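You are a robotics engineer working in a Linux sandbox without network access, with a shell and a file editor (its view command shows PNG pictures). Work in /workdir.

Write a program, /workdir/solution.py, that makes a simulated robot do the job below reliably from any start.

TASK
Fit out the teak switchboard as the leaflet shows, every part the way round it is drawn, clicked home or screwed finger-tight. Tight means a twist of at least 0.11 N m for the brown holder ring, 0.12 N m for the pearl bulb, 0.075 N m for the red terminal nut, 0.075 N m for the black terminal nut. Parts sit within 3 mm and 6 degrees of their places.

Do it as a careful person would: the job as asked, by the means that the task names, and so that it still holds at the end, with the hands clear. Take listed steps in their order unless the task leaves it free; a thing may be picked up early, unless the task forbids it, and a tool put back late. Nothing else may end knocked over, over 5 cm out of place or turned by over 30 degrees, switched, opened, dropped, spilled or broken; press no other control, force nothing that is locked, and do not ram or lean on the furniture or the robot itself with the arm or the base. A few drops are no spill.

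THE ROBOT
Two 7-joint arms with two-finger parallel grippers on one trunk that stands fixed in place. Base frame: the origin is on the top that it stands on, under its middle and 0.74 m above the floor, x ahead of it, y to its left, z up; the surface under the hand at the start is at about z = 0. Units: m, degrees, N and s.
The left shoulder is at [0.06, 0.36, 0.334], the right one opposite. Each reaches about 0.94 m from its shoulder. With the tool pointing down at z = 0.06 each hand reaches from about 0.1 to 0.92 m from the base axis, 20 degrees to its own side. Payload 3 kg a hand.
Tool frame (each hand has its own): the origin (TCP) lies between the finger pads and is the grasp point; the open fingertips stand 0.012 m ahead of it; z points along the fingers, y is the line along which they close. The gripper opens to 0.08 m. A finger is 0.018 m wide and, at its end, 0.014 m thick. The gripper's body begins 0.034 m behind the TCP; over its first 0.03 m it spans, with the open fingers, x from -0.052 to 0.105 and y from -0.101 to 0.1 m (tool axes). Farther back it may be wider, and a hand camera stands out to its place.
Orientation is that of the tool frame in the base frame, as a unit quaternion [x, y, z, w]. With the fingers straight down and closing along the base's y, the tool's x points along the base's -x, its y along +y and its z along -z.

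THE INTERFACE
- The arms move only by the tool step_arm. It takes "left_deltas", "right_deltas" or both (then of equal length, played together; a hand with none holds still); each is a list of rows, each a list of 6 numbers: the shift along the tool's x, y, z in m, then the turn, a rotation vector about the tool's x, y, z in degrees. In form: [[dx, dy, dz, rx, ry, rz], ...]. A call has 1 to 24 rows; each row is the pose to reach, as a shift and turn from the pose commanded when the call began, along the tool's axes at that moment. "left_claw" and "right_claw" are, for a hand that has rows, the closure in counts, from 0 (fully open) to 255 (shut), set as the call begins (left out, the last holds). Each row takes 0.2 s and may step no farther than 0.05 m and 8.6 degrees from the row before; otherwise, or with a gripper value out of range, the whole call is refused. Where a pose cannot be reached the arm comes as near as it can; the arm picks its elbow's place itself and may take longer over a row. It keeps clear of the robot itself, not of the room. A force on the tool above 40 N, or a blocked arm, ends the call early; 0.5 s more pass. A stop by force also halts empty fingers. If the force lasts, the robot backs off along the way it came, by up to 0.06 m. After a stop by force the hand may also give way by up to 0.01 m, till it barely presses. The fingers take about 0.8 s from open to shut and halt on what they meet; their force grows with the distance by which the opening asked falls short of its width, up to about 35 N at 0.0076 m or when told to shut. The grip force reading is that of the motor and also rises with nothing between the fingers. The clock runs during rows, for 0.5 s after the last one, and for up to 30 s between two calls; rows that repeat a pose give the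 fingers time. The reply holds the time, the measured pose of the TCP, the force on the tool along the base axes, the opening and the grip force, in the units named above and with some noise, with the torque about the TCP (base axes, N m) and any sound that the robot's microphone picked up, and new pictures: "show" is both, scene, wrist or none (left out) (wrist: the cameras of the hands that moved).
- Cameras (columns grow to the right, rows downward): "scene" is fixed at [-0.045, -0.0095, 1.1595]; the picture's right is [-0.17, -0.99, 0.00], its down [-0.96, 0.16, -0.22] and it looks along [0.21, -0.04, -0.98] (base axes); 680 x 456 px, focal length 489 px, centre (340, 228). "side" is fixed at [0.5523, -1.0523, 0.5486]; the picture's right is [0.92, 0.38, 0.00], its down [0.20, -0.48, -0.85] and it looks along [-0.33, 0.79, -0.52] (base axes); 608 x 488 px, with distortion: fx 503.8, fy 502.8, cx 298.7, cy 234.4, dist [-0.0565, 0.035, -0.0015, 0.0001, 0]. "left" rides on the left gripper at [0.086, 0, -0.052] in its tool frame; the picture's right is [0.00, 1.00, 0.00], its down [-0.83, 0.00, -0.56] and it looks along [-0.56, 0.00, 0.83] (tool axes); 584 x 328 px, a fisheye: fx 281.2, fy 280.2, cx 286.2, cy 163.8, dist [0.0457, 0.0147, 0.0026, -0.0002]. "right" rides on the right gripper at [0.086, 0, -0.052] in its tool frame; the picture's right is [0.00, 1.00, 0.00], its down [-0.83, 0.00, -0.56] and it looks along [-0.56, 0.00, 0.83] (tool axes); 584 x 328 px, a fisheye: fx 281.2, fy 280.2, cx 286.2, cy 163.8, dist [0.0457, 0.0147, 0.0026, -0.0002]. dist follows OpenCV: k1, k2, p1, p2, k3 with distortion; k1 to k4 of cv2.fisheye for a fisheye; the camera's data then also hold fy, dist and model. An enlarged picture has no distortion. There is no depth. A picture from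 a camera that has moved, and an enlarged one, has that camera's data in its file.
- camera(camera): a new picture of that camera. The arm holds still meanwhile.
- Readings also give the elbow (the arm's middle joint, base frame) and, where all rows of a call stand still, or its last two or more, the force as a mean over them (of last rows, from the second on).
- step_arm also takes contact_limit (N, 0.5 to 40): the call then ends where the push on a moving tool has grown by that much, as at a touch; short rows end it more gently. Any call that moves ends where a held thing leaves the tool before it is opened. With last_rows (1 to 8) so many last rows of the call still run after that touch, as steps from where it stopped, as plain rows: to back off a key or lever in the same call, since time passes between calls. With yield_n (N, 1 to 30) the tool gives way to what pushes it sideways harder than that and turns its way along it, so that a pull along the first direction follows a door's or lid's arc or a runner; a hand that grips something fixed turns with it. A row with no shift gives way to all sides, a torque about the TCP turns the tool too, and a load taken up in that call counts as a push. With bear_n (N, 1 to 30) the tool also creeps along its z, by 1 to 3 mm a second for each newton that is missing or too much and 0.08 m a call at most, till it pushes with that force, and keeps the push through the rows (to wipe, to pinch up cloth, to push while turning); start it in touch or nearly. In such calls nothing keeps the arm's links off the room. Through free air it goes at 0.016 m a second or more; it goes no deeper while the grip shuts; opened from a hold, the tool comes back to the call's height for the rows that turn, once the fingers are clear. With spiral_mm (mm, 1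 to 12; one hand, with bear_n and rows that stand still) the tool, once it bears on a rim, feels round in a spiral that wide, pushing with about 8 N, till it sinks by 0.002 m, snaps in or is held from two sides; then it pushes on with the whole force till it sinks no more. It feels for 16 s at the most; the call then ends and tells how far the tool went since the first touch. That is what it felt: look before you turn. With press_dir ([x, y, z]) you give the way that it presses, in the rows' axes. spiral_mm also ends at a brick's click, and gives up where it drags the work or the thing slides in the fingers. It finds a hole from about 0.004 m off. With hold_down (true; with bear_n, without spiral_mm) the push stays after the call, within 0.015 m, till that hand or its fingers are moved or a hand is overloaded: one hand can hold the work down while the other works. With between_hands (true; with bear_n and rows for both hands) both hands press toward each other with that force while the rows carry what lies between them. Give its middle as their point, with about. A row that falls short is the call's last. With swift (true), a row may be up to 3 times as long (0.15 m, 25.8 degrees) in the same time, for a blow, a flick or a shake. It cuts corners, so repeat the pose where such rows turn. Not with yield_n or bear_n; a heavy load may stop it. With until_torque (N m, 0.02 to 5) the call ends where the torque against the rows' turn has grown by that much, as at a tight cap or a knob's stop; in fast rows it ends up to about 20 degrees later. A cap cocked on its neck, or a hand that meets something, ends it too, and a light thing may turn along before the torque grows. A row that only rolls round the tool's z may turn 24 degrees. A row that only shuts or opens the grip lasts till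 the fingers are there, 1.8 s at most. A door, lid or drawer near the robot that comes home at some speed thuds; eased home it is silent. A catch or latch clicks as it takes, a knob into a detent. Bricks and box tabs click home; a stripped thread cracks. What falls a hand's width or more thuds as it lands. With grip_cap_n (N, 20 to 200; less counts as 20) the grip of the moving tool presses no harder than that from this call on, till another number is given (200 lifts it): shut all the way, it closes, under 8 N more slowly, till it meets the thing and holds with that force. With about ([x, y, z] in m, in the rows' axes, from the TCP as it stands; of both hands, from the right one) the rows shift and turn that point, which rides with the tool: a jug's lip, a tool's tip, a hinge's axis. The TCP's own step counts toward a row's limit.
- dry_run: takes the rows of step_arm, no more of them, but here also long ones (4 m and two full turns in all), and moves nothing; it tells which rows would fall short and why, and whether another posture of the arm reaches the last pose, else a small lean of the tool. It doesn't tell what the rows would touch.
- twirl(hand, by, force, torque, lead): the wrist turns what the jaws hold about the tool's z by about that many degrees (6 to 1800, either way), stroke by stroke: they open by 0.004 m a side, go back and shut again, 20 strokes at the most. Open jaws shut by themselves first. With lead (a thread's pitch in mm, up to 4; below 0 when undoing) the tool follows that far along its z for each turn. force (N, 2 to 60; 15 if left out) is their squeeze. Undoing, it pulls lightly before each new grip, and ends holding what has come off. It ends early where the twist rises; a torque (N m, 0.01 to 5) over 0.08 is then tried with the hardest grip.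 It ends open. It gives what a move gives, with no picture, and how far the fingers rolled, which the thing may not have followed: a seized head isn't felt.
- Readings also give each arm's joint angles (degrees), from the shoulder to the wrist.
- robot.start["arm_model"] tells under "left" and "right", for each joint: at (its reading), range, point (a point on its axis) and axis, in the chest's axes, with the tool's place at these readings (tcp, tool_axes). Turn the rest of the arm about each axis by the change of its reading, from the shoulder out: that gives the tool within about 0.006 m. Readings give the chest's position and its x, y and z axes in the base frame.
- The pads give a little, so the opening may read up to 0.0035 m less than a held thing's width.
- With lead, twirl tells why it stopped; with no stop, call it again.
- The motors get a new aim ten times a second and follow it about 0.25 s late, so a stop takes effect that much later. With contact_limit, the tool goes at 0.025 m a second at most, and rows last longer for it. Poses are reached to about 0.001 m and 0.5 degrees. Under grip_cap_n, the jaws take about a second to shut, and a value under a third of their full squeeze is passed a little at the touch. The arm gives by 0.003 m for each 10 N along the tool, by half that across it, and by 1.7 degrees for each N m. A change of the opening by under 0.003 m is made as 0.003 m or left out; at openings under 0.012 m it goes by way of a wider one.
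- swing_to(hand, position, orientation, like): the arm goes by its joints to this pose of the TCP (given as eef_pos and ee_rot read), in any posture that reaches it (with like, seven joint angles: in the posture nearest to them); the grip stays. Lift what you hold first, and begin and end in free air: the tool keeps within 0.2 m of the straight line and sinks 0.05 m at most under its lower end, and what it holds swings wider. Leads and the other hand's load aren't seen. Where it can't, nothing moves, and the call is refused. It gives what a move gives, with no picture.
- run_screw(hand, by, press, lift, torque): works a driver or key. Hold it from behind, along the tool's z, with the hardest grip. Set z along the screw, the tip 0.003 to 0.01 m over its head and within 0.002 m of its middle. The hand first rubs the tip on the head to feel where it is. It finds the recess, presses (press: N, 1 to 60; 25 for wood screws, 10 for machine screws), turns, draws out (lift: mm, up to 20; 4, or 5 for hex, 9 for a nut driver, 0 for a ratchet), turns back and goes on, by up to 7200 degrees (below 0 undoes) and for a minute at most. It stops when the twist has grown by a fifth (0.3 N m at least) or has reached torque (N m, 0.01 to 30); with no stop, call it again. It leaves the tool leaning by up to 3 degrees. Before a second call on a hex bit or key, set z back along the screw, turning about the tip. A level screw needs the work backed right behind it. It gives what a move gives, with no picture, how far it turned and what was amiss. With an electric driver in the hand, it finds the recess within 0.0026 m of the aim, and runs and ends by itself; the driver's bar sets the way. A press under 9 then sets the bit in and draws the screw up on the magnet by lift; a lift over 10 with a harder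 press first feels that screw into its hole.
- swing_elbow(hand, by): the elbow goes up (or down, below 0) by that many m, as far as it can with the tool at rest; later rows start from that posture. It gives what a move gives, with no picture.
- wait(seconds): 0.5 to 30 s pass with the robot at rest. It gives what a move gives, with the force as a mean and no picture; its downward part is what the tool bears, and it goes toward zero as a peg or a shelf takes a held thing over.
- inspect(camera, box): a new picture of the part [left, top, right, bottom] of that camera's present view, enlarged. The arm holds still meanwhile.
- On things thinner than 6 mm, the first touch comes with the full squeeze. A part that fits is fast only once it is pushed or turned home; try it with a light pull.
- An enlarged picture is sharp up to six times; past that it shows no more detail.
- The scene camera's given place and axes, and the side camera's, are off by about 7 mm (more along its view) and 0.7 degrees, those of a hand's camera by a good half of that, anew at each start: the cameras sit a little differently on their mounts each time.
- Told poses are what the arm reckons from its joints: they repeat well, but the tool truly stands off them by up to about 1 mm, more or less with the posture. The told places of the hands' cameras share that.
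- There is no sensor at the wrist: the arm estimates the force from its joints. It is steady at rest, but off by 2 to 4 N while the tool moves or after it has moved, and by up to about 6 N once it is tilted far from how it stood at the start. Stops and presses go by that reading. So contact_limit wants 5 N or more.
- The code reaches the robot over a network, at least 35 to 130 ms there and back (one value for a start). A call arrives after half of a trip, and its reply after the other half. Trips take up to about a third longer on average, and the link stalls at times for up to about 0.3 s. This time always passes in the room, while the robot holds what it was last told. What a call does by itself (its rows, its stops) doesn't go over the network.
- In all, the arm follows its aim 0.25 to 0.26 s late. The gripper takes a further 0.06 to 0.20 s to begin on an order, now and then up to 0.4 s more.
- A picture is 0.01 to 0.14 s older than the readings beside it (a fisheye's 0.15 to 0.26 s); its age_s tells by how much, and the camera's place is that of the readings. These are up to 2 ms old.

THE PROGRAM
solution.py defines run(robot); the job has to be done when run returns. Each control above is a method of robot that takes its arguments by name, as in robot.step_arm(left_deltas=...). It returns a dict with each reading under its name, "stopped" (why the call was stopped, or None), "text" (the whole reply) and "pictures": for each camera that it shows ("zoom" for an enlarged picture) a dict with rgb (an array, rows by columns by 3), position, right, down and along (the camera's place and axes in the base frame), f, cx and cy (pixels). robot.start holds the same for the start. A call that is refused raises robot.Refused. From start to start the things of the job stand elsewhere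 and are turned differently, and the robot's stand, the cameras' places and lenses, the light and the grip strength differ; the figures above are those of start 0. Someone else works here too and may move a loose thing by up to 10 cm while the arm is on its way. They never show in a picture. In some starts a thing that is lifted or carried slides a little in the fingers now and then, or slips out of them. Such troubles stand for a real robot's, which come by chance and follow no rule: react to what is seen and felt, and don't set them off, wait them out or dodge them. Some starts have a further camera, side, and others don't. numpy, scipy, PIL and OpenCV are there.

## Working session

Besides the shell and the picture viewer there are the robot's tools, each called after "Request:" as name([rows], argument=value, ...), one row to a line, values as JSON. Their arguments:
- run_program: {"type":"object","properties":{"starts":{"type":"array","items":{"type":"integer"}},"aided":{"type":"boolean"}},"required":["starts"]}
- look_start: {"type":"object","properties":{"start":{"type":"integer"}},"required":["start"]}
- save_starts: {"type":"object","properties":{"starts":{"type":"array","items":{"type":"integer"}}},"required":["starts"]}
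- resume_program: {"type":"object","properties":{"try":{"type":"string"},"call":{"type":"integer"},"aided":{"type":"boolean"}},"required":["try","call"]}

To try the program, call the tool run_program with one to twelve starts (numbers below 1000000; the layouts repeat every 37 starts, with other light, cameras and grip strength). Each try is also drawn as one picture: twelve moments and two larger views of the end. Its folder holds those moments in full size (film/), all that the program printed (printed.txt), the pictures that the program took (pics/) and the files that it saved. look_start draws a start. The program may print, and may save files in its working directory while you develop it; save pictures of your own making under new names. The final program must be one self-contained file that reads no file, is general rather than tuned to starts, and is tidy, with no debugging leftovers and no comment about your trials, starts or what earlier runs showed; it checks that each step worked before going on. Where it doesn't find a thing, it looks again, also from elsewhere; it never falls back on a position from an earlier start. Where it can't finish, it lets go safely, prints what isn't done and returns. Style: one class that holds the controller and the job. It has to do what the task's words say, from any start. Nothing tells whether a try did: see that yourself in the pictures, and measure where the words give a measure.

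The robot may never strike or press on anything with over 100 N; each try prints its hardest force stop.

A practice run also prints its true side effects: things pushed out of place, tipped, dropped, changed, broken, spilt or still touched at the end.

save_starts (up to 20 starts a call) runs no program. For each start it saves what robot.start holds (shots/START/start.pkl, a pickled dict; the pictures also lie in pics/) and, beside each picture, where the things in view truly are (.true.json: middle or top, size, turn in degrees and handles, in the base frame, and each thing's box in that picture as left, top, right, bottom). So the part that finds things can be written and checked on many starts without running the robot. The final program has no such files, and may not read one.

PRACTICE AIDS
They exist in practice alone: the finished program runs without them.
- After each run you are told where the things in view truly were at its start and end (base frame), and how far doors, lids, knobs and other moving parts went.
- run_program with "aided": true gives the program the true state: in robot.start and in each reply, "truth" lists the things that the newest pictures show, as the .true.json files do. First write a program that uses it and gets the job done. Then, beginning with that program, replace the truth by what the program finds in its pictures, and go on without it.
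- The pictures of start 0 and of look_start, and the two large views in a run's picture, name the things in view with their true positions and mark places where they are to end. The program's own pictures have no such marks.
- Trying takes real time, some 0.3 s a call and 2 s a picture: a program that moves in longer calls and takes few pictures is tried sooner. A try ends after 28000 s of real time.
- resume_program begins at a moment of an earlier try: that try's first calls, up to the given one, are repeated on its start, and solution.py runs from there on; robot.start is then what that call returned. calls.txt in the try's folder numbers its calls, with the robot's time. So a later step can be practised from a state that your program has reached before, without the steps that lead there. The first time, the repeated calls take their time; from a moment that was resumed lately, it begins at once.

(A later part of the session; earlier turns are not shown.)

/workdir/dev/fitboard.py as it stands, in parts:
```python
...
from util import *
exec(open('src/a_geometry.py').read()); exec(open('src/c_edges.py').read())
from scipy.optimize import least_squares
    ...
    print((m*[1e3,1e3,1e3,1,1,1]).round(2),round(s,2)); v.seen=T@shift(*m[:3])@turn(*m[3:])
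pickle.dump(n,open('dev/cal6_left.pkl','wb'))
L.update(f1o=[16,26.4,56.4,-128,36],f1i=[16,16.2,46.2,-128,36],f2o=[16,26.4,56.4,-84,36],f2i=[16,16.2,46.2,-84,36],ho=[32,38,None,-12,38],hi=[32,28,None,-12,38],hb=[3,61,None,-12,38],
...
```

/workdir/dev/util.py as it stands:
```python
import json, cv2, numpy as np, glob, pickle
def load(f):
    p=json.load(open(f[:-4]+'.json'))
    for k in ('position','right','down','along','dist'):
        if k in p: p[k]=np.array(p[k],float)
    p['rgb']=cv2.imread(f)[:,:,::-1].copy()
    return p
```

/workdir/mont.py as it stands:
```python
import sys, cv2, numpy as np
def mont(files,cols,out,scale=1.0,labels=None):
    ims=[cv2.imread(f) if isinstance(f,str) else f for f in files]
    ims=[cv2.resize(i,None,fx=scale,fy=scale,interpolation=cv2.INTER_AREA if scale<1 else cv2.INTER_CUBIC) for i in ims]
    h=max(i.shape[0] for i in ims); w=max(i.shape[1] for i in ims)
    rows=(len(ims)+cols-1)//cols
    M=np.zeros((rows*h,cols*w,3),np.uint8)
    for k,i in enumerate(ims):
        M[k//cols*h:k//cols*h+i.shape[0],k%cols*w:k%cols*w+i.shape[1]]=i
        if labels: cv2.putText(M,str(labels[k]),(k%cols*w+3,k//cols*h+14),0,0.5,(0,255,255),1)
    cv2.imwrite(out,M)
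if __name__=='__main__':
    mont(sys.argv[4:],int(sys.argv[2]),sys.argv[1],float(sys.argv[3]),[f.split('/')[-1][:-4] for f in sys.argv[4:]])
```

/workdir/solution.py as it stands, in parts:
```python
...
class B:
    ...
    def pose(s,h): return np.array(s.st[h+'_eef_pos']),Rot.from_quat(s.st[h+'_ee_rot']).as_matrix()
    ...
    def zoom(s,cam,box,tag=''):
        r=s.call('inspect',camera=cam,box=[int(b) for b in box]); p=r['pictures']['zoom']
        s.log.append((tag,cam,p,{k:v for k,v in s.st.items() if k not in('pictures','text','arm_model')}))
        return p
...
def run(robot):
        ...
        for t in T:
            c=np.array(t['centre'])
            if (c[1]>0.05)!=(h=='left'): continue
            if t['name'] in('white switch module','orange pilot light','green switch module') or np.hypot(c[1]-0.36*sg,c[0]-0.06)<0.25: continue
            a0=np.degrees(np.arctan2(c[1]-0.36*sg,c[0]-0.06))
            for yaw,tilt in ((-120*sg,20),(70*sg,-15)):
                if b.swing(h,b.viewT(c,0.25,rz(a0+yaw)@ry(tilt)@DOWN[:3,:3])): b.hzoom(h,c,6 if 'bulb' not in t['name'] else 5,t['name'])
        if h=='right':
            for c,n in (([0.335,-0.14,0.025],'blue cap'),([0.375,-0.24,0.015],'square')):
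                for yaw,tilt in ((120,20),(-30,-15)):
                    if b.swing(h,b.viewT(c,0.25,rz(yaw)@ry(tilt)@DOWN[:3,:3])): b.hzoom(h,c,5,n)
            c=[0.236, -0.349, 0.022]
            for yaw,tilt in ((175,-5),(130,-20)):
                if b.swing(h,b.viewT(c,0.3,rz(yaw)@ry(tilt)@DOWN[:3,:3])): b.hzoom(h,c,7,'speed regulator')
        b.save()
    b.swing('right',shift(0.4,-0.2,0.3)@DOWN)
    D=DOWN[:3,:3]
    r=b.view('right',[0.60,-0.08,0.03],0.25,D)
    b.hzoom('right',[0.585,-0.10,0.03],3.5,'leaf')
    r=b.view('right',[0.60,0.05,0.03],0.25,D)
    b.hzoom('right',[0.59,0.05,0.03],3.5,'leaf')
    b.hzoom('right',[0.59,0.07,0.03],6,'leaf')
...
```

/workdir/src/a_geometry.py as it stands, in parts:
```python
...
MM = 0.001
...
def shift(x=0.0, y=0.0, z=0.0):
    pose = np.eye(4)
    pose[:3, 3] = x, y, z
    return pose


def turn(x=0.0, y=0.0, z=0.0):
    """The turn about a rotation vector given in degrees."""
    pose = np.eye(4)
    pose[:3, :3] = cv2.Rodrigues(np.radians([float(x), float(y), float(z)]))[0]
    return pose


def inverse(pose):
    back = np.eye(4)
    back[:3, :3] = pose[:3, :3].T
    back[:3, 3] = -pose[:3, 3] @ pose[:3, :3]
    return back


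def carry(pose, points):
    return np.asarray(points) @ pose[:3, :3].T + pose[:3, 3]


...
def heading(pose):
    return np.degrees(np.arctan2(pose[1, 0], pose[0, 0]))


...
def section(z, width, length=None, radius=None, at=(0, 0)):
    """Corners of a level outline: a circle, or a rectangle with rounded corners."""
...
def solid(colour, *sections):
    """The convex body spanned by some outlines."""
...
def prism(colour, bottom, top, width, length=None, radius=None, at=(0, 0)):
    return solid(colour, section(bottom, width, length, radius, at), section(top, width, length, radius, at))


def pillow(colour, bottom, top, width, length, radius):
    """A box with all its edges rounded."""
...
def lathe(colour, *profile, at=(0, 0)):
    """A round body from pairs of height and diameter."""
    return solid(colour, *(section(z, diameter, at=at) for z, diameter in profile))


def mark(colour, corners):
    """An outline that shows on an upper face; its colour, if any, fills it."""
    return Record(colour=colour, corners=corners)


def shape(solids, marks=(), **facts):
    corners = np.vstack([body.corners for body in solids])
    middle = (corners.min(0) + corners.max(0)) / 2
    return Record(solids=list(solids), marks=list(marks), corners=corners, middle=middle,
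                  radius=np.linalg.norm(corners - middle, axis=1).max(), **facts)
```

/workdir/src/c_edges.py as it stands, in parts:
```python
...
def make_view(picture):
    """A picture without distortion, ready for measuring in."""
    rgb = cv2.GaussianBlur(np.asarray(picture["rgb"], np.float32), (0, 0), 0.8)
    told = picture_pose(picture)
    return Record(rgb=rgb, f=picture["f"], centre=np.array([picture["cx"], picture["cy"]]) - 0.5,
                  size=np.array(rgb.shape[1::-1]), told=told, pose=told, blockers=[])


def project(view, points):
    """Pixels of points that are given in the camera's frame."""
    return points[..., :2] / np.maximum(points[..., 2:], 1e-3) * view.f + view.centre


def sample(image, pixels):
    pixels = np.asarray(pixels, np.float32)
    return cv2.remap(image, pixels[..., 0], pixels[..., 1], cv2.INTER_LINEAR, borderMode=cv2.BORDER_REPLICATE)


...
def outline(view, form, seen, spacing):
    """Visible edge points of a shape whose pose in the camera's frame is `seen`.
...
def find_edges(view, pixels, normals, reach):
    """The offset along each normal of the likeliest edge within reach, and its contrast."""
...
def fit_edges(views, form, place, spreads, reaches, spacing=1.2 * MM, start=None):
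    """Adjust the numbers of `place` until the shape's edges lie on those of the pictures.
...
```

View /workdir/v/m1.png

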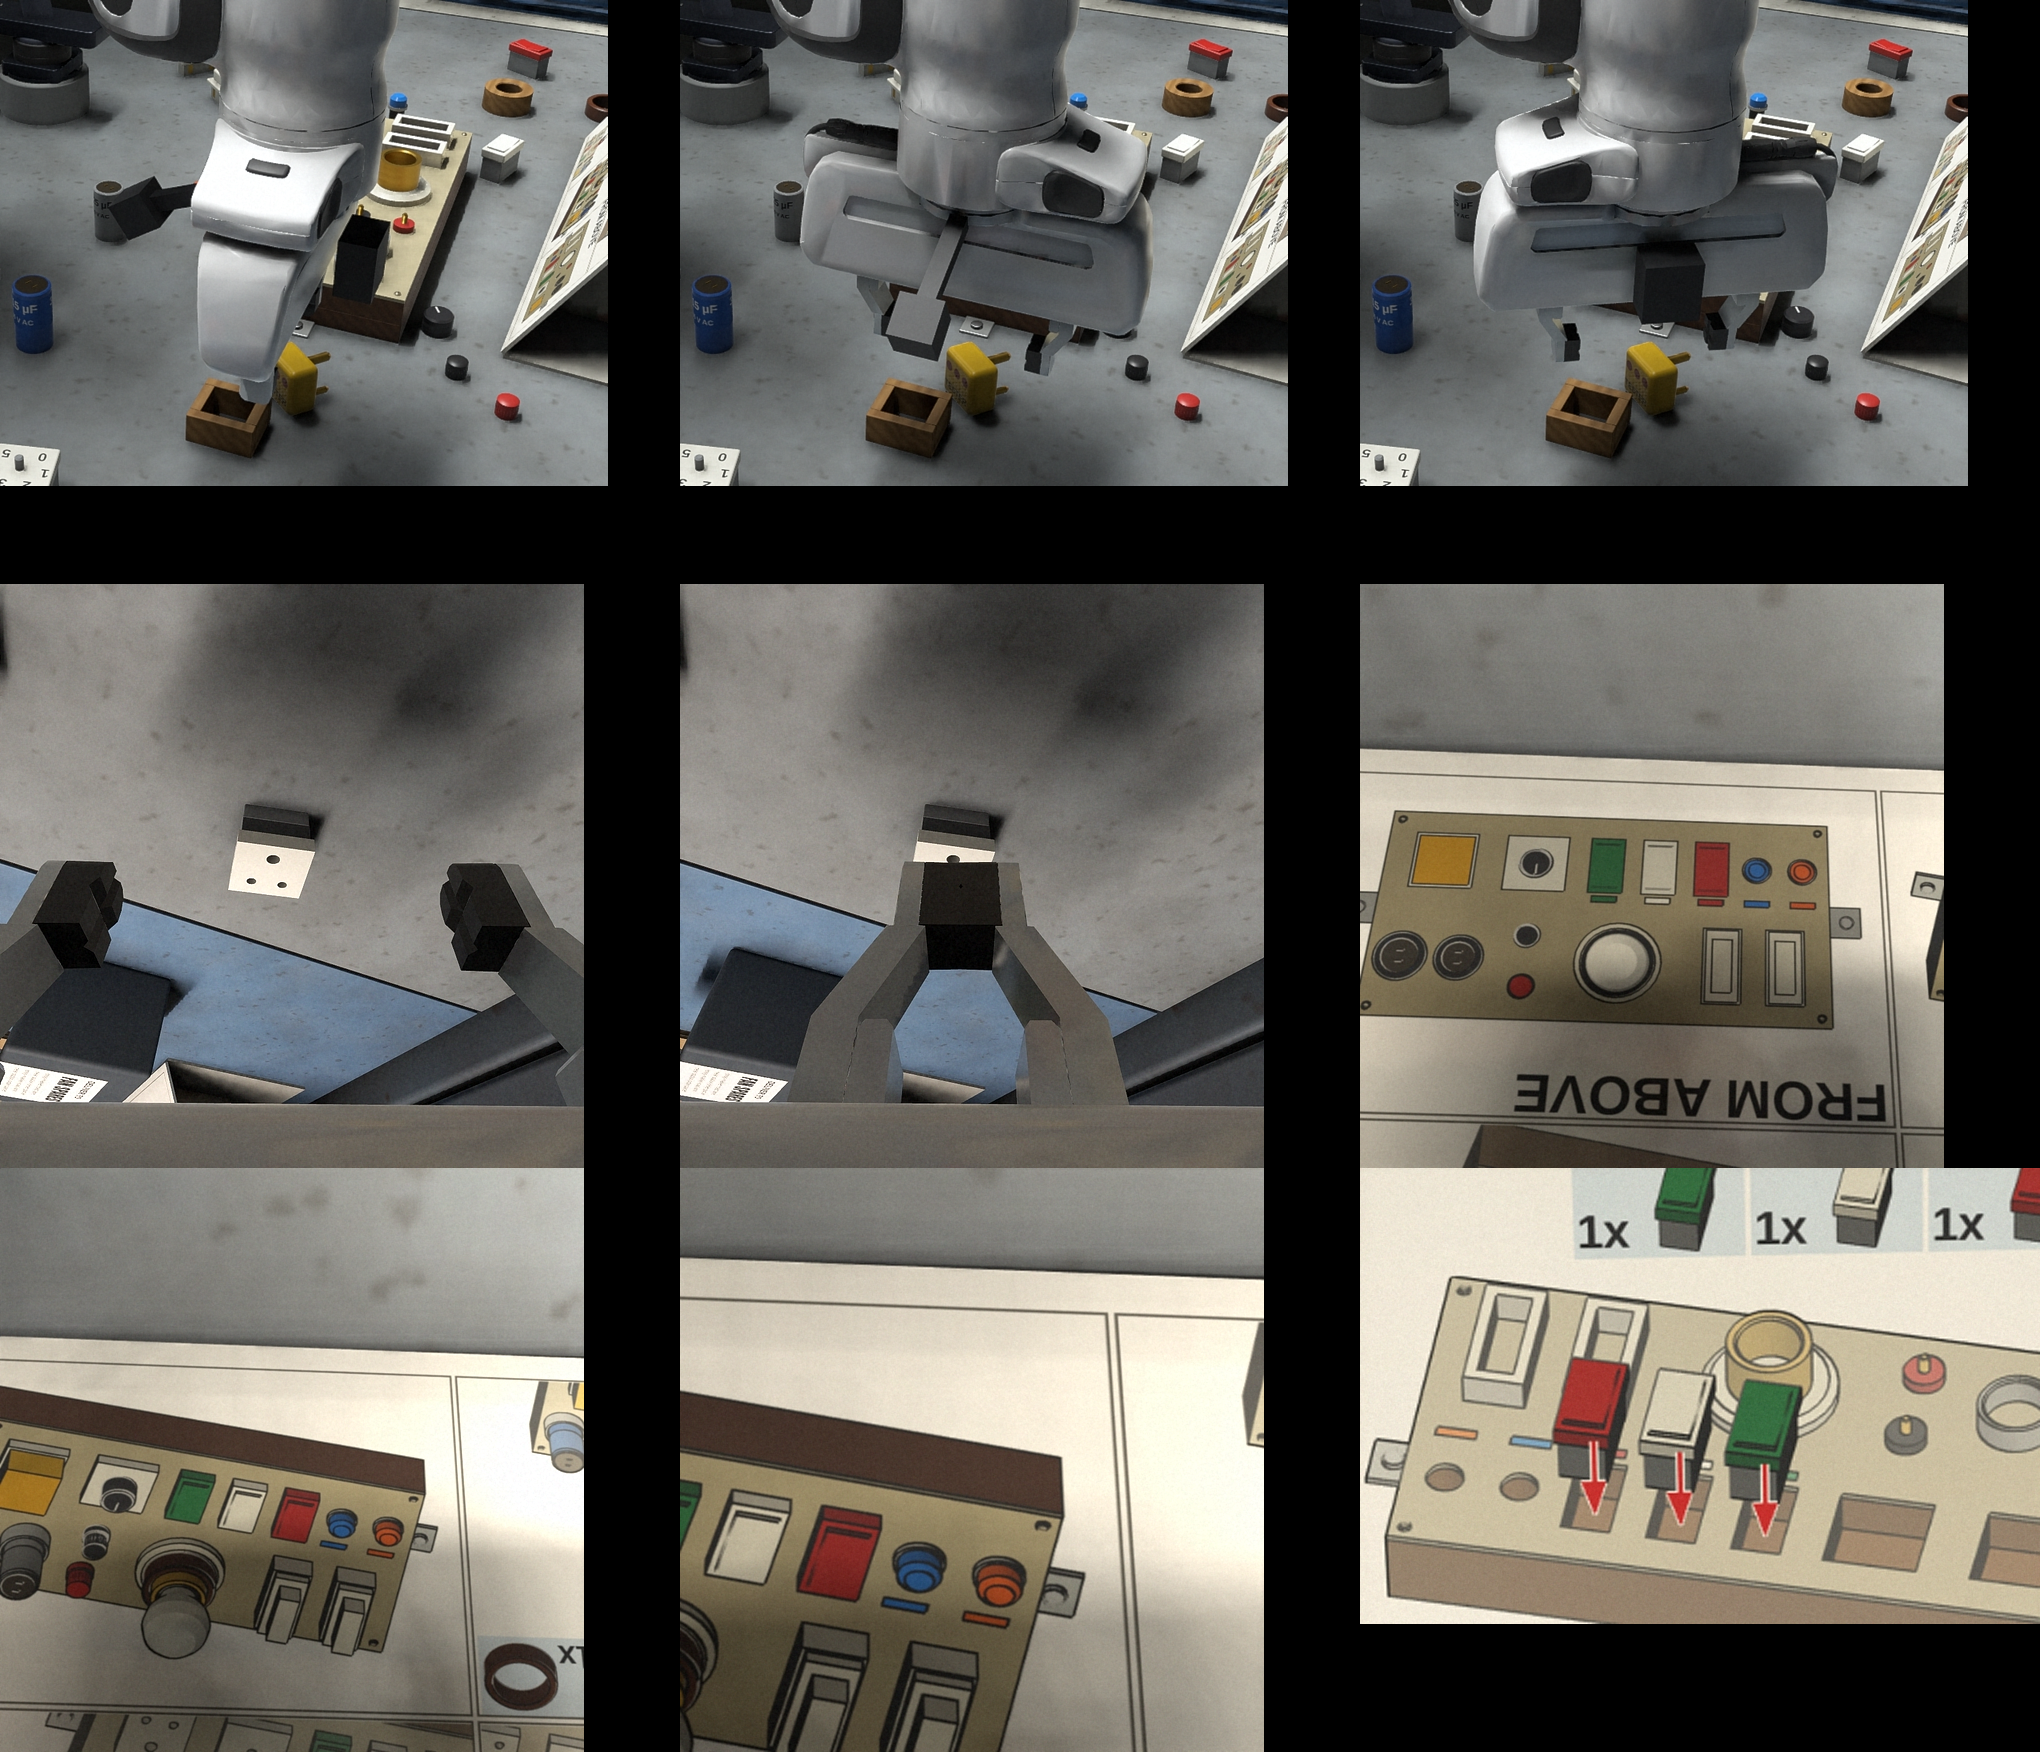

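```bash
cd /workdir
cat > dev/fitparts.py <<'E'
import sys; sys.path[:0]=['dev','.']
from util import *; from mont import mont
exec(open('src/a_geometry.py').read()); exec(open('src/c_edges.py').read())
from scipy.spatial import cKDTree
holes=[section(0,320,160)]+[section(0,16.2,at=(x,-40)) for x in(-141,-108)]+[section(0,21.6,41.6,at=(x,-40)) for x in(-75,-37,1)]+[section(0,41.6,41.6,at=(x,-40)) for x in(52,118)]
form=shape([prism(None,-40,0,320,160)],[mark(None,h) for h in holes])
L=pickle.load(open('runs/008_start6/log.pkl','rb'))
B0=shift(0.3796,0.0705,0.0412)@turn(z=-90)
def place(n,v): return inverse(v.told@shift(*n[4:7])@turn(*n[7:10]))@shift(*n[:3])@B0@turn(z=n[3])
n,s=fit_edges([make_view(l[2]) for l in L if l[0]=='board'],form,place,[.01,.01,.01,2,.005,.005,.005,.5,.5,.5],np.array([8,8,6,4,3,2,1,1,.6])*MM,3*MM)
print(n.round(4),s)
cal=dict(right=n,left=pickle.load(open('dev/cal6_left.pkl','rb')))
V={}
def truth(s): return json.load(open(f'shots/{s}/pics/000_scene.true.json'))['things']
def pose0(t):
    if t['tilt']>80: return shift(*t['centre'])@turn(z=t['yaw'])@turn(x=90)@shift(z=-0.022)
    return shift(*t['centre'][:2])@turn(z=t['yaw'])
for tag,cam,p,st in L:
    if tag in('board','leaf'): continue
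    v=make_view(p); n=cal[cam]; v.pose=v.told@shift(*n[4:7])@turn(*n[7:10])
    if tag=='blue cap': P=shift(0.333,-0.137)
    elif tag=='square': P=shift(0.370,-0.229)
    else: P=pose0([t for t in truth(6) if t['name']==tag][0])
    v.P=P; v.cal=True; V.setdefault(tag,[]).append(v)
fs=sorted(glob.glob('runs/004_start0/pics/*zoom.png'))
for i,f in enumerate(fs):
    t=truth(0)[i%16]
    if i in (5,18,24,27,2,1): continue
    v=make_view(load(f)); v.P=pose0(t); v.cal=False
    V.setdefault(t['name'].replace('white','red').replace('orange','blue'),[]).append(v)
V['red terminal nut']+=V['black terminal nut']
def wedge(c,w,l,z0,z1,z2,s): return solid(c,np.array([(x,y*s,z) for x in(-w/2,w/2) for y,z in((0,z0),(l/2,z0),(0,z1),(l/2,z2))])*MM)
c='c'
M={
'red switch module':(lambda w,l,h,W,Lg,H,r,rw,rl,za,zb:shape([prism(c,0,h,w,l),pillow(c,h,H,W,Lg,r),wedge(c,rw,rl,H-1,H+.2,za,1),wedge(c,rw,rl,H-1,H+.2,zb,-1)]),[20,40,24,25,45,32,1.5,17,34,35,35]),
'speed regulator':(lambda w,h,W,H,r,d,t:shape([prism(c,0,h,w,w),pillow(c,h,H,W,W,r),prism(c,H,t,d)]),[40,25,45,33,1.5,6,43]),
'three-pin outlet module':(lambda w,h,W,H,de,ye,dl,xl,yl:shape([prism(c,0,h,w,w),prism(c,h,H,W,W)],[mark(c,section(H,de,at=(0,ye))),mark(c,section(H,dl,at=(xl,yl))),mark(c,section(H,dl,at=(-xl,yl))),mark(c,section(H,W,W))]),[40,25,45,33,8,11,6,9.5,-11]),
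'black regulator knob':(lambda d,h,d2,H,y,l:shape([lathe(c,(0,d),(h,d),(H,d2))],[mark(c,section(H,1.6,l,at=(0,y)))]),[24,15,22,16.3,6,8]),
'yellow plug-in tester':(lambda W,h,r,de,ye,ze,dl,xl,yl,zl:shape([pillow(c,h,44,W,W,r),lathe(c,(ze,de-2),(ze+1,de),(h,de),at=(0,ye))]+[lathe(c,(zl,dl-2),(zl+1,dl),(h,dl),at=(s*xl,yl)) for s in(1,-1)]),[40,22,4,7,11,0,5,9.5,-11,5]),
'blue pilot light':(lambda d,h,D,h2,d2,h3,d3,H:shape([prism(c,0,h,d),prism(c,h,h2,D),lathe(c,(h2,d2),(h3,d2),(H,d3))]),[15,22,21,25,18,35,12,38]),
'porcelain fuse carrier':(lambda w,l,h,W,Lg,h2,w2,l2,H,r:shape([prism(c,0,h,w,l),pillow(c,h,h2,W,Lg,1),pillow(c,h2,H,w2,l2,r)]),[15,45,16,23,54,20,13,40,36,3]),
'brown holder ring':(lambda D,d,H:shape([lathe(c,(0,D),(H-1,D),(H,D-2))],[mark(c,section(H,d))]),[49,38,16]),
'pearl bulb':(lambda D,zc,d,z1,d0,d2,z2:shape([lathe(c,*[(zc+D/2*np.sin(a),D*np.cos(a)) for a in np.radians(np.arange(-50,90,12))]),lathe(c,(0,d0),(z1,d),(z2,d)),lathe(c,(z2,d),(34,d2))]),[45,50.5,26,6,10,29,24]),
'red terminal nut':(lambda d,h,d2,H:shape([lathe(c,(0,d),(h,d),(H,d2))]),[16,13,9,15]),
'grey test capacitor':(lambda d,H,d2:shape([lathe(c,(0,d),(H-1,d),(H,d-2))],[mark(c,section(H,d2))]),[27,50,23]),
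'blue cap':(lambda d,H,d2:shape([lathe(c,(0,d),(H-1,d),(H,d-2))],[mark(c,section(H,d2))]),[30,56,26]),
'square':(lambda W,Lg,H,w,l:shape([prism(c,0,H,W,Lg)],[mark(c,section(H,w,l)),mark(c,section(H,W,Lg))]),[44,44,23,31,31]),
}
T=[]
for k,(mk,d) in M.items():
    if len(sys.argv)>1 and not any(a in k for a in sys.argv[1:]): continue
    d=np.array(d,float); d0=d.copy(); vs=V.get(k,[])
    for v in vs:
        F=mk(*d); S=inverse(v.pose)@v.P
        _,px,N=outline(v,F,S,1*MM); sc=v.f/S[2,3]
        gx,gy=cv2.Sobel(cv2.GaussianBlur(v.rgb,(0,0),1.5),-1,1,0),cv2.Sobel(cv2.GaussianBlur(v.rgb,(0,0),1.5),-1,0,1)
        R=int((0.008 if v.cal else 0.022)*sc); o=np.stack(np.meshgrid(np.arange(-R,R,2),np.arange(-R,R,2)),-1).reshape(-1,1,2)
        q=np.minimum(np.linalg.norm(sample(gx,px+o)*N[:,:1]+sample(gy,px+o)*N[:,1:],axis=2),100).mean(1)
        b=o[q.argmax(),0]/sc; v.S=shift(*b)@S
    for reach in (2,2,1.5,1.5,1,1,.7,.7):
        F=mk(*d); Fs=[mk(*(d+e*0.1)) for e in np.eye(len(d))]; rows=[];res=[];W=[]
        for j,v in enumerate(vs):
            P,px,N=outline(v,F,v.S,.7*MM); sc=v.f/v.S[2,3]*MM
            o,con=find_edges(v,px,N,reach*sc); J=np.zeros((len(P),len(d)+4*len(vs)))
            for i,G in enumerate(Fs):
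                _,p2,N2=outline(v,G,v.S,.3*MM); dd,ii=cKDTree(p2).query(px); J[:,i]=np.clip(((p2[ii]-px)*N).sum(1)/0.1/sc,-1.2,1.2)
            for i,E in enumerate((shift(x=MM),shift(y=MM),shift(z=MM),turn(z=1))):
                J[:,len(d)+4*j+i]=((project(v,carry(v.S@E,P))-px)*N).sum(1)/sc
            rows.append(J);res.append(o/sc);W.append(np.clip(con/.15,0,1)**2/(1+(o/sc/reach*2)**2)**2)
        J=np.vstack(rows);r=np.concatenate(res);W=np.concatenate(W)
        x=np.linalg.solve(J.T*W@J+np.diag([2]*len(d)+[3,3,3,.1]*len(vs)),J.T*W@r); 
        if reach<2: d+=x[:len(d)]
        for j,v in enumerate(vs): e=x[len(d)+4*j:][:4]; v.S=v.S@shift(*e[:3]*MM)@turn(z=e[3])
    print(k,len(vs),dict(zip(mk.__code__.co_varnames,d.round(1).tolist())),[((v.pose@v.S)[:3,3]*1e3).round(1).tolist() for v in vs if v.cal])
    for v in ([vs[0],vs[-1]] if len(sys.argv)==1 else vs):
        P,px,N=outline(v,mk(*d),v.S,1.2*MM); m=project(v,carry(v.S,F.middle)); z=170/(F.radius*1.1*v.f/carry(v.S,F.middle)[2])
        im=cv2.warpAffine(v.rgb.astype('u1'),np.array([[z,0,170-z*m[0]],[0,z,170-z*m[1]]]),(340,340),flags=cv2.INTER_CUBIC)
        for q in (px-m)*z+170: cv2.circle(im,tuple((q*16).astype(int)),10,(255,0,255),-1,cv2.LINE_AA,4)
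        T.append(im[:,:,::-1])
mont(T,6,'v/a.png')
E
time python3 dev/fitparts.py
```

```text
[ 0.0003 -0.0004  0.     -0.2331  0.0039 -0.0028  0.0078  0.1582  0.2663
  0.2118] 0.9635646
red switch module 5 {'w': 20.4, 'l': 40.4, 'h': 24.0, 'W': 24.5, 'Lg': 44.2, 'H': 32.9, 'r': 1.4, 'rw': 17.2, 'rl': 33.8, 'za': 35.5, 'zb': 34.9} [[540.7, 316.1, -0.7], [539.9, 314.6, 0.6]]
speed regulator 4 {'w': 40.3, 'h': 23.9, 'W': 44.0, 'H': 32.7, 'r': 0.9, 'd': 5.9, 't': 41.9} [[236.9, -349.5, 0.5], [236.1, -351.0, 0.8]]
three-pin outlet module 3 {'w': 40.5, 'h': 23.8, 'W': 44.5, 'H': 32.7, 'de': 7.8, 'ye': 11.1, 'dl': 5.8, 'xl': 9.5, 'yl': -11.0} [[413.5, -330.1, 0.5], [413.6, -328.5, -0.0]]
black regulator knob 3 {'d': 23.7, 'h': 14.7, 'd2': 21.4, 'H': 16.3, 'y': 5.7, 'l': 8.1} [[172.1, -1.0, 0.7]]
yellow plug-in tester 4 {'W': 39.2, 'h': 20.6, 'r': 4.3, 'de': 6.9, 'ye': 11.0, 'ze': 0.9, 'dl': 4.8, 'xl': 9.5, 'yl': -10.9, 'zl': 5.9} [[361.4, -396.1, 19.9], [361.5, -394.6, 20.1]]
blue pilot light 5 {'d': 15.7, 'h': 23.0, 'D': 20.6, 'h2': 26.2, 'd2': 17.8, 'h3': 34.1, 'd3': 12.3, 'H': 37.0} [[393.2, 488.6, 0.7], [392.6, 487.6, 0.9]]
porcelain fuse carrier 6 {'w': 14.5, 'l': 44.2, 'h': 15.7, 'W': 22.6, 'Lg': 53.4, 'h2': 19.9, 'w2': 12.8, 'l2': 39.1, 'H': 35.4, 'r': 2.2} [[510.6, 239.8, 2.7], [509.5, 238.5, 1.3]]
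brown holder ring 3 {'D': 48.8, 'd': 38.5, 'H': 15.4} [[284.0, 491.1, 1.1], [283.3, 489.4, 0.8]]
pearl bulb 3 {'D': 44.7, 'zc': 51.1, 'd': 25.8, 'z1': 6.3, 'd0': 10.8, 'd2': 28.4, 'z2': 24.4} [[298.2, 249.3, 0.9]]
red terminal nut 8 {'d': 16.0, 'h': 12.8, 'd2': 9.0, 'H': 15.0} [[521.7, -275.9, 0.0], [521.3, -275.2, 0.5], [328.6, -329.0, -0.3], [328.0, -327.7, 0.8]]
grey test capacitor 2 {'d': 26.3, 'H': 50.9, 'd2': 22.6} []
blue cap 2 {'d': 29.6, 'H': 55.1, 'd2': 25.4} [[329.1, -144.5, -0.7], [331.7, -147.2, 3.5]]
square 1 {'W': 44.8, 'Lg': 45.9, 'H': 23.9, 'w': 29.4, 'l': 30.3} [[367.8, -240.3, -1.7]]
real	0m18.451s
user	0m22.035s
sys	0m1.158s
```

View /workdir/v/a.png

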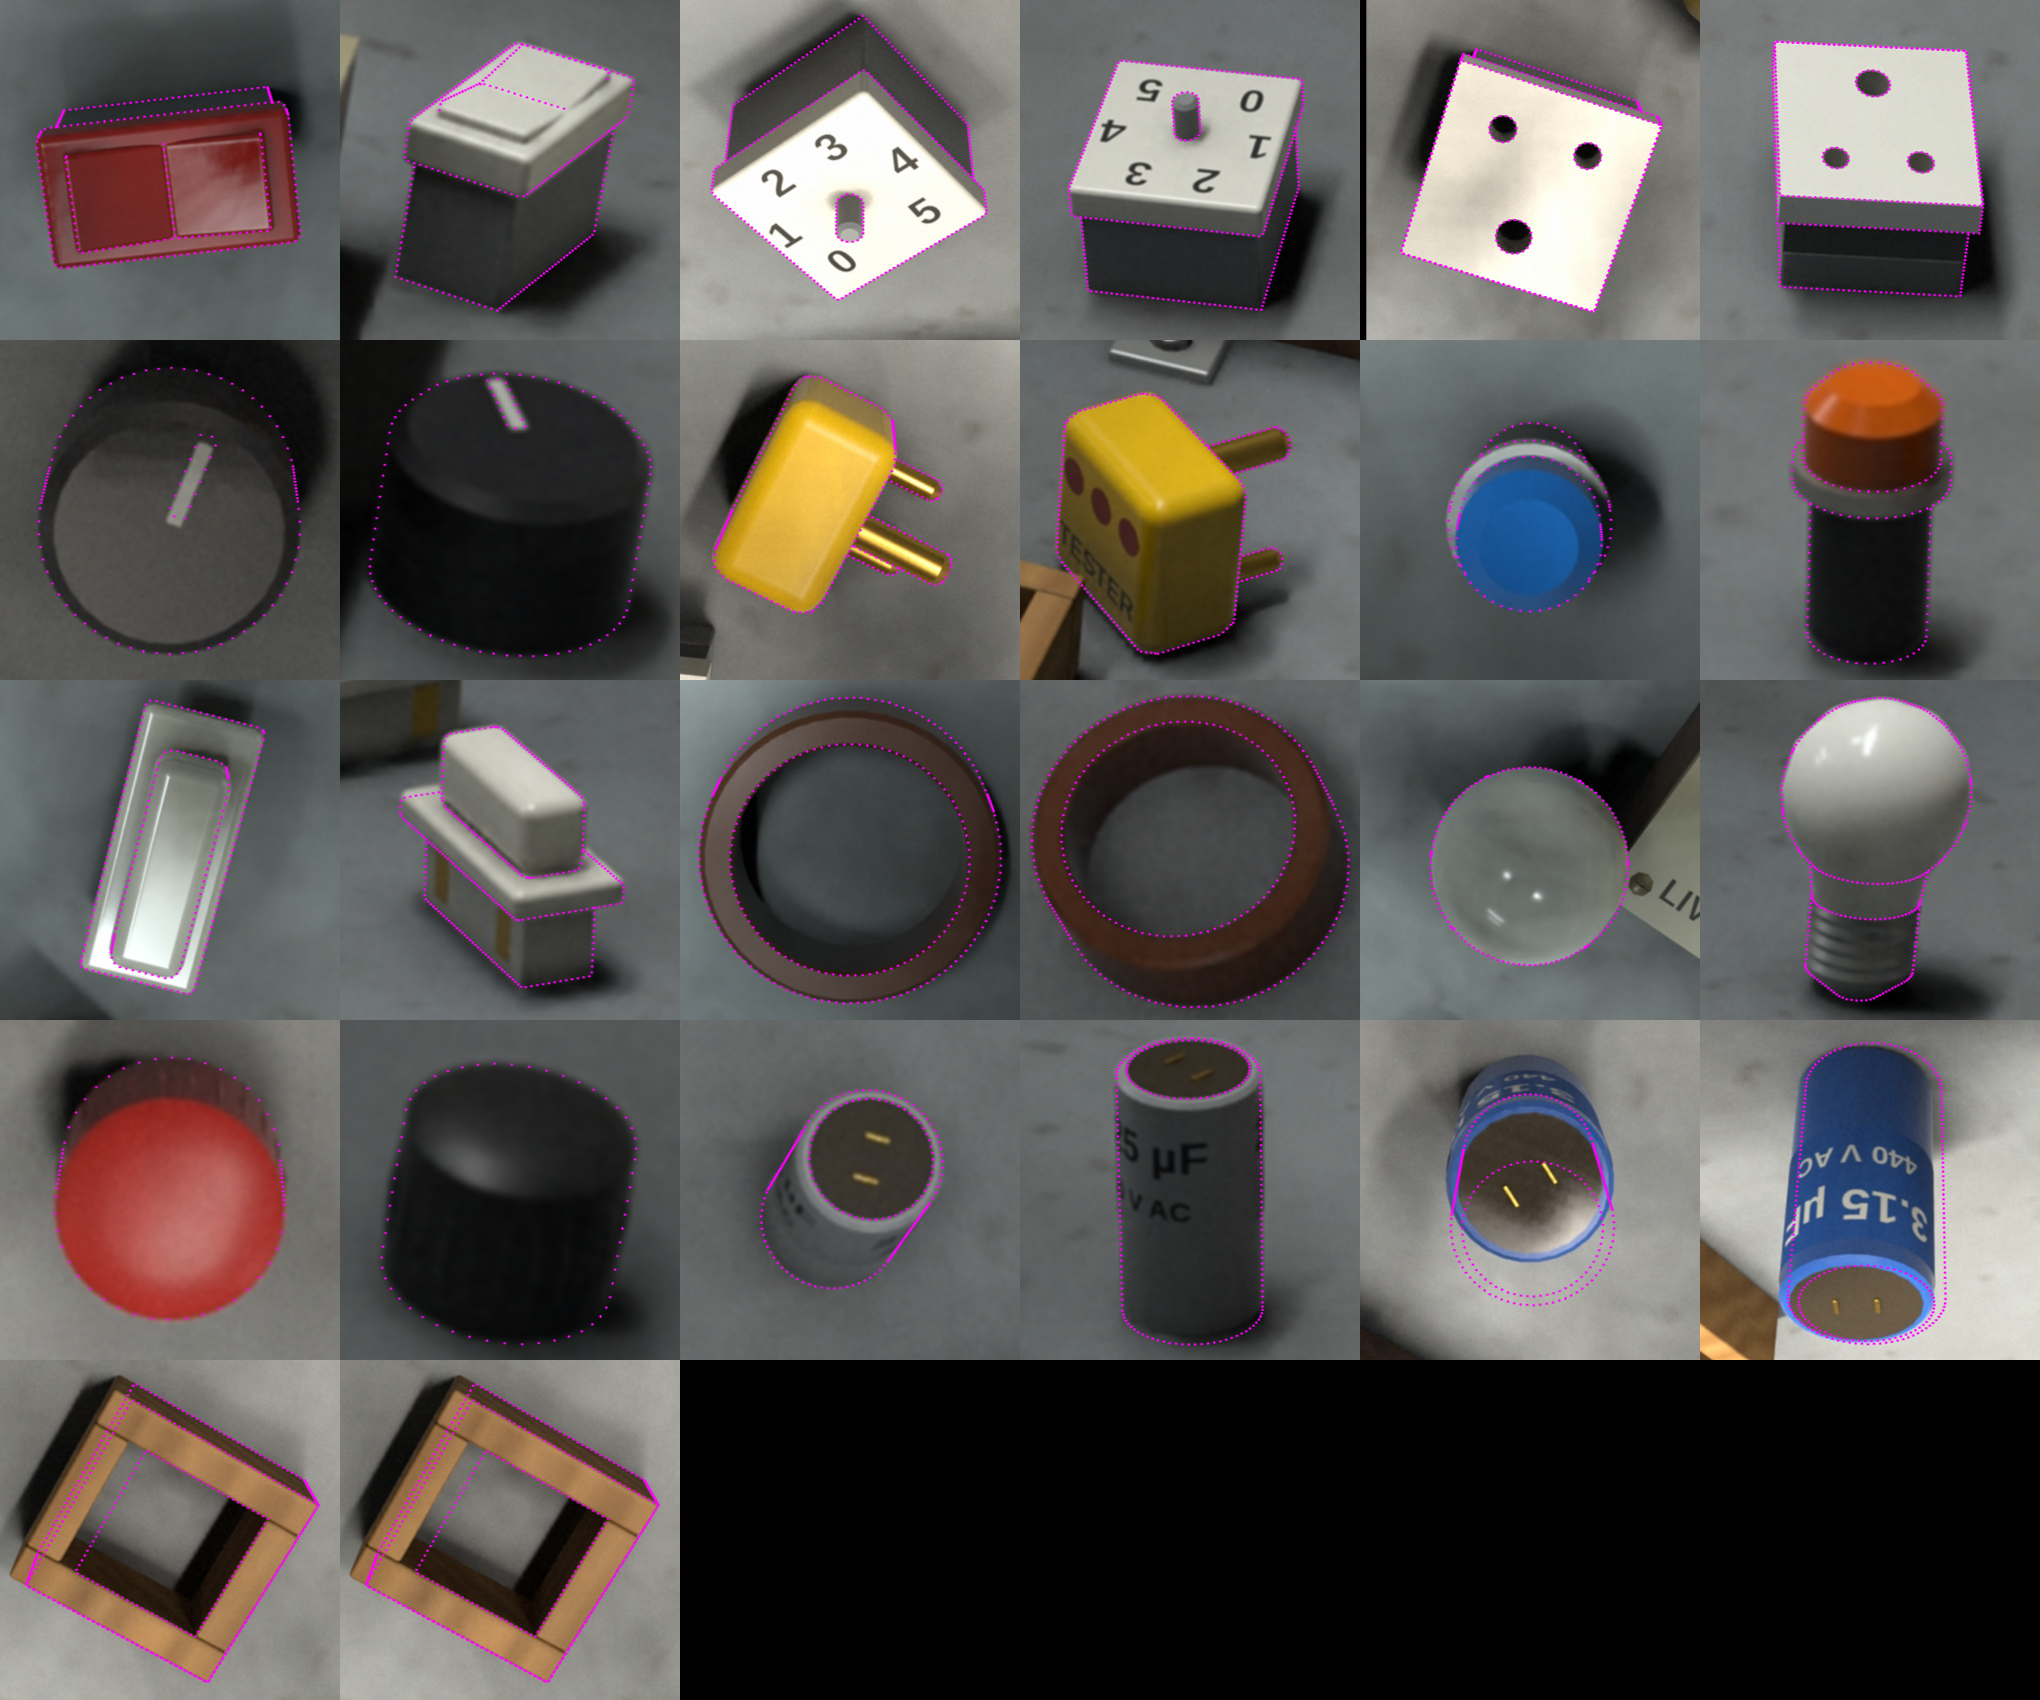

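```bash
cd /workdir; cat > dev/layouts.py <<'E'
import sys; sys.path[:0]=['dev','.']
from util import *; from mont import mont
exec(open('src/a_geometry.py').read()); exec(open('src/c_edges.py').read())
holes=[section(0,320,160)]+[section(0,16.2,at=(x,-40)) for x in(-141,-108)]+[section(0,21.6,41.6,at=(x,-40)) for x in(-75,-37,1)]+[section(0,41.6,41.6,at=(x,-40)) for x in(52,118)]
form=shape([prism(None,-40,0,320,160)],[mark(None,h) for h in holes])
out={};ims=[]
for s in range(40):
    v=make_view(load(f'shots/{s}/pics/000_scene.png'))
    c=0.004
    X,Y=np.meshgrid(np.arange(0,0.8,c),np.arange(-.6,.6,c))
    px=project(v,carry(inverse(v.pose),np.stack([X,Y,0*X+.041],-1))); im=sample(v.rgb,px)
    be=(np.minimum(im[...,0],im[...,1])-im[...,2])/(im.mean(2)+20); be=np.clip(be-np.median(be),0,.2).astype('f4')
    best=(-1e9,)
    for a in range(-180,180,3):
        t=np.full((101,101),-.3,'f4')
        for i,h in enumerate(holes): cv2.fillPoly(t,[((carry(turn(z=a),h)[:,:2]/c+50)*16).astype('i4')],1 if i==0 else -1.5,shift=4)
        m=cv2.filter2D(be,-1,t,borderType=cv2.BORDER_CONSTANT); k=np.unravel_index(m.argmax(),m.shape)
        best=max(best,(m.max(),a,X[k],Y[k]))
    B=shift(best[2],best[3],.041)@turn(z=best[1])
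    n,sp=fit_edges([v],form,lambda n,v:inverse(v.pose)@B@shift(*n[:3])@turn(z=n[3]),[.01,.01,.01,2],[.008,.006,.004],3*MM)
    B2=B@shift(*n[:3])@turn(z=n[3]); out[s]=B2
    print(s,B2[:3,3].round(3),round(heading(B2)),round(sp,2),end=' | ')
    X,Y=np.meshgrid(np.arange(-.66,.66,.002),np.arange(.46,-.44,-.002))
    ims.append(sample(v.rgb,project(v,carry(inverse(v.pose)@B2,np.stack([X,Y,0*X-.041],-1))))[:,:,::-1])
    ims[-1]*=100/np.median(ims[-1][300:360,200:460])
pickle.dump(out,open('dev/boards.pkl','wb'))
mont([np.clip(np.median(ims,0),0,255).astype('u1'),np.clip(np.mean(ims,0),0,255).astype('u1')],2,'v/a.png',1.4)
E
python3 dev/layouts.py
```

```text
0 [ 0.374 -0.13   0.042] 90 0.36 | 1 [0.395 0.032 0.042] 90 0.65 | 2 [ 0.385 -0.137  0.044] -90 0.98 | 3 [0.387 0.165 0.044] 89 0.41 | 4 [ 0.376 -0.135  0.045] 91 0.63 | 5 [ 0.382 -0.096  0.046] 90 0.67 | 6 [0.362 0.048 0.04 ] -90 1.0 | 7 [ 0.382 -0.037  0.038] -90 0.99 | 8 [ 0.362 -0.028  0.05 ] 89 0.68 | 9 [0.385 0.067 0.045] -90 1.0 | 10 [ 0.326 -0.143  0.054] -90 0.98 | 11 [ 0.382 -0.024  0.054] -90 1.0 | 12 [ 0.365 -0.042  0.038] -90 0.99 | 13 [ 0.342 -0.176  0.036] -90 1.0 | 14 [0.371 0.064 0.04 ] 90 0.51 | 15 [ 0.389 -0.078  0.051] -91 0.99 | 16 [0.382 0.06  0.048] -90 0.98 | 17 [0.39  0.018 0.048] -90 1.0 | 18 [ 0.375 -0.126  0.043] 91 0.65 | 19 [0.376 0.065 0.041] -90 1.0 | 20 [ 0.334 -0.081  0.043] -89 0.67 | 21 [0.367 0.083 0.034] -89 0.76 | 22 [0.367 0.163 0.036] -90 0.67 | 23 [ 0.283 -0.069  0.05 ] -90 0.98 | 24 [ 0.334 -0.076  0.05 ] -90 1.0 | 25 [0.377 0.078 0.031] -90 0.99 | 26 [ 0.385 -0.127  0.052] 89 0.44 | 27 [0.37  0.075 0.04 ] -89 1.0 | 28 [0.392 0.018 0.051] -90 0.71 | 29 [0.389 0.077 0.039] 90 0.69 | 30 [0.383 0.062 0.042] -91 1.0 | 31 [ 0.377 -0.015  0.048] -90 1.0 | 32 [ 0.371 -0.074  0.04 ]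 89 0.49 | 33 [ 0.364 -0.084  0.041] -90 0.97 | 34 [ 0.373 -0.111  0.031] -90 0.99 | 35 [0.386 0.063 0.043] -90 1.0 | 36 [0.358 0.075 0.043] 90 0.56 | 37 [ 0.378 -0.138  0.049] -90 0.75 | 38 [0.373 0.027 0.042] -90 0.87 | 39 [ 0.378 -0.138  0.043] -90 1.0 | 
```

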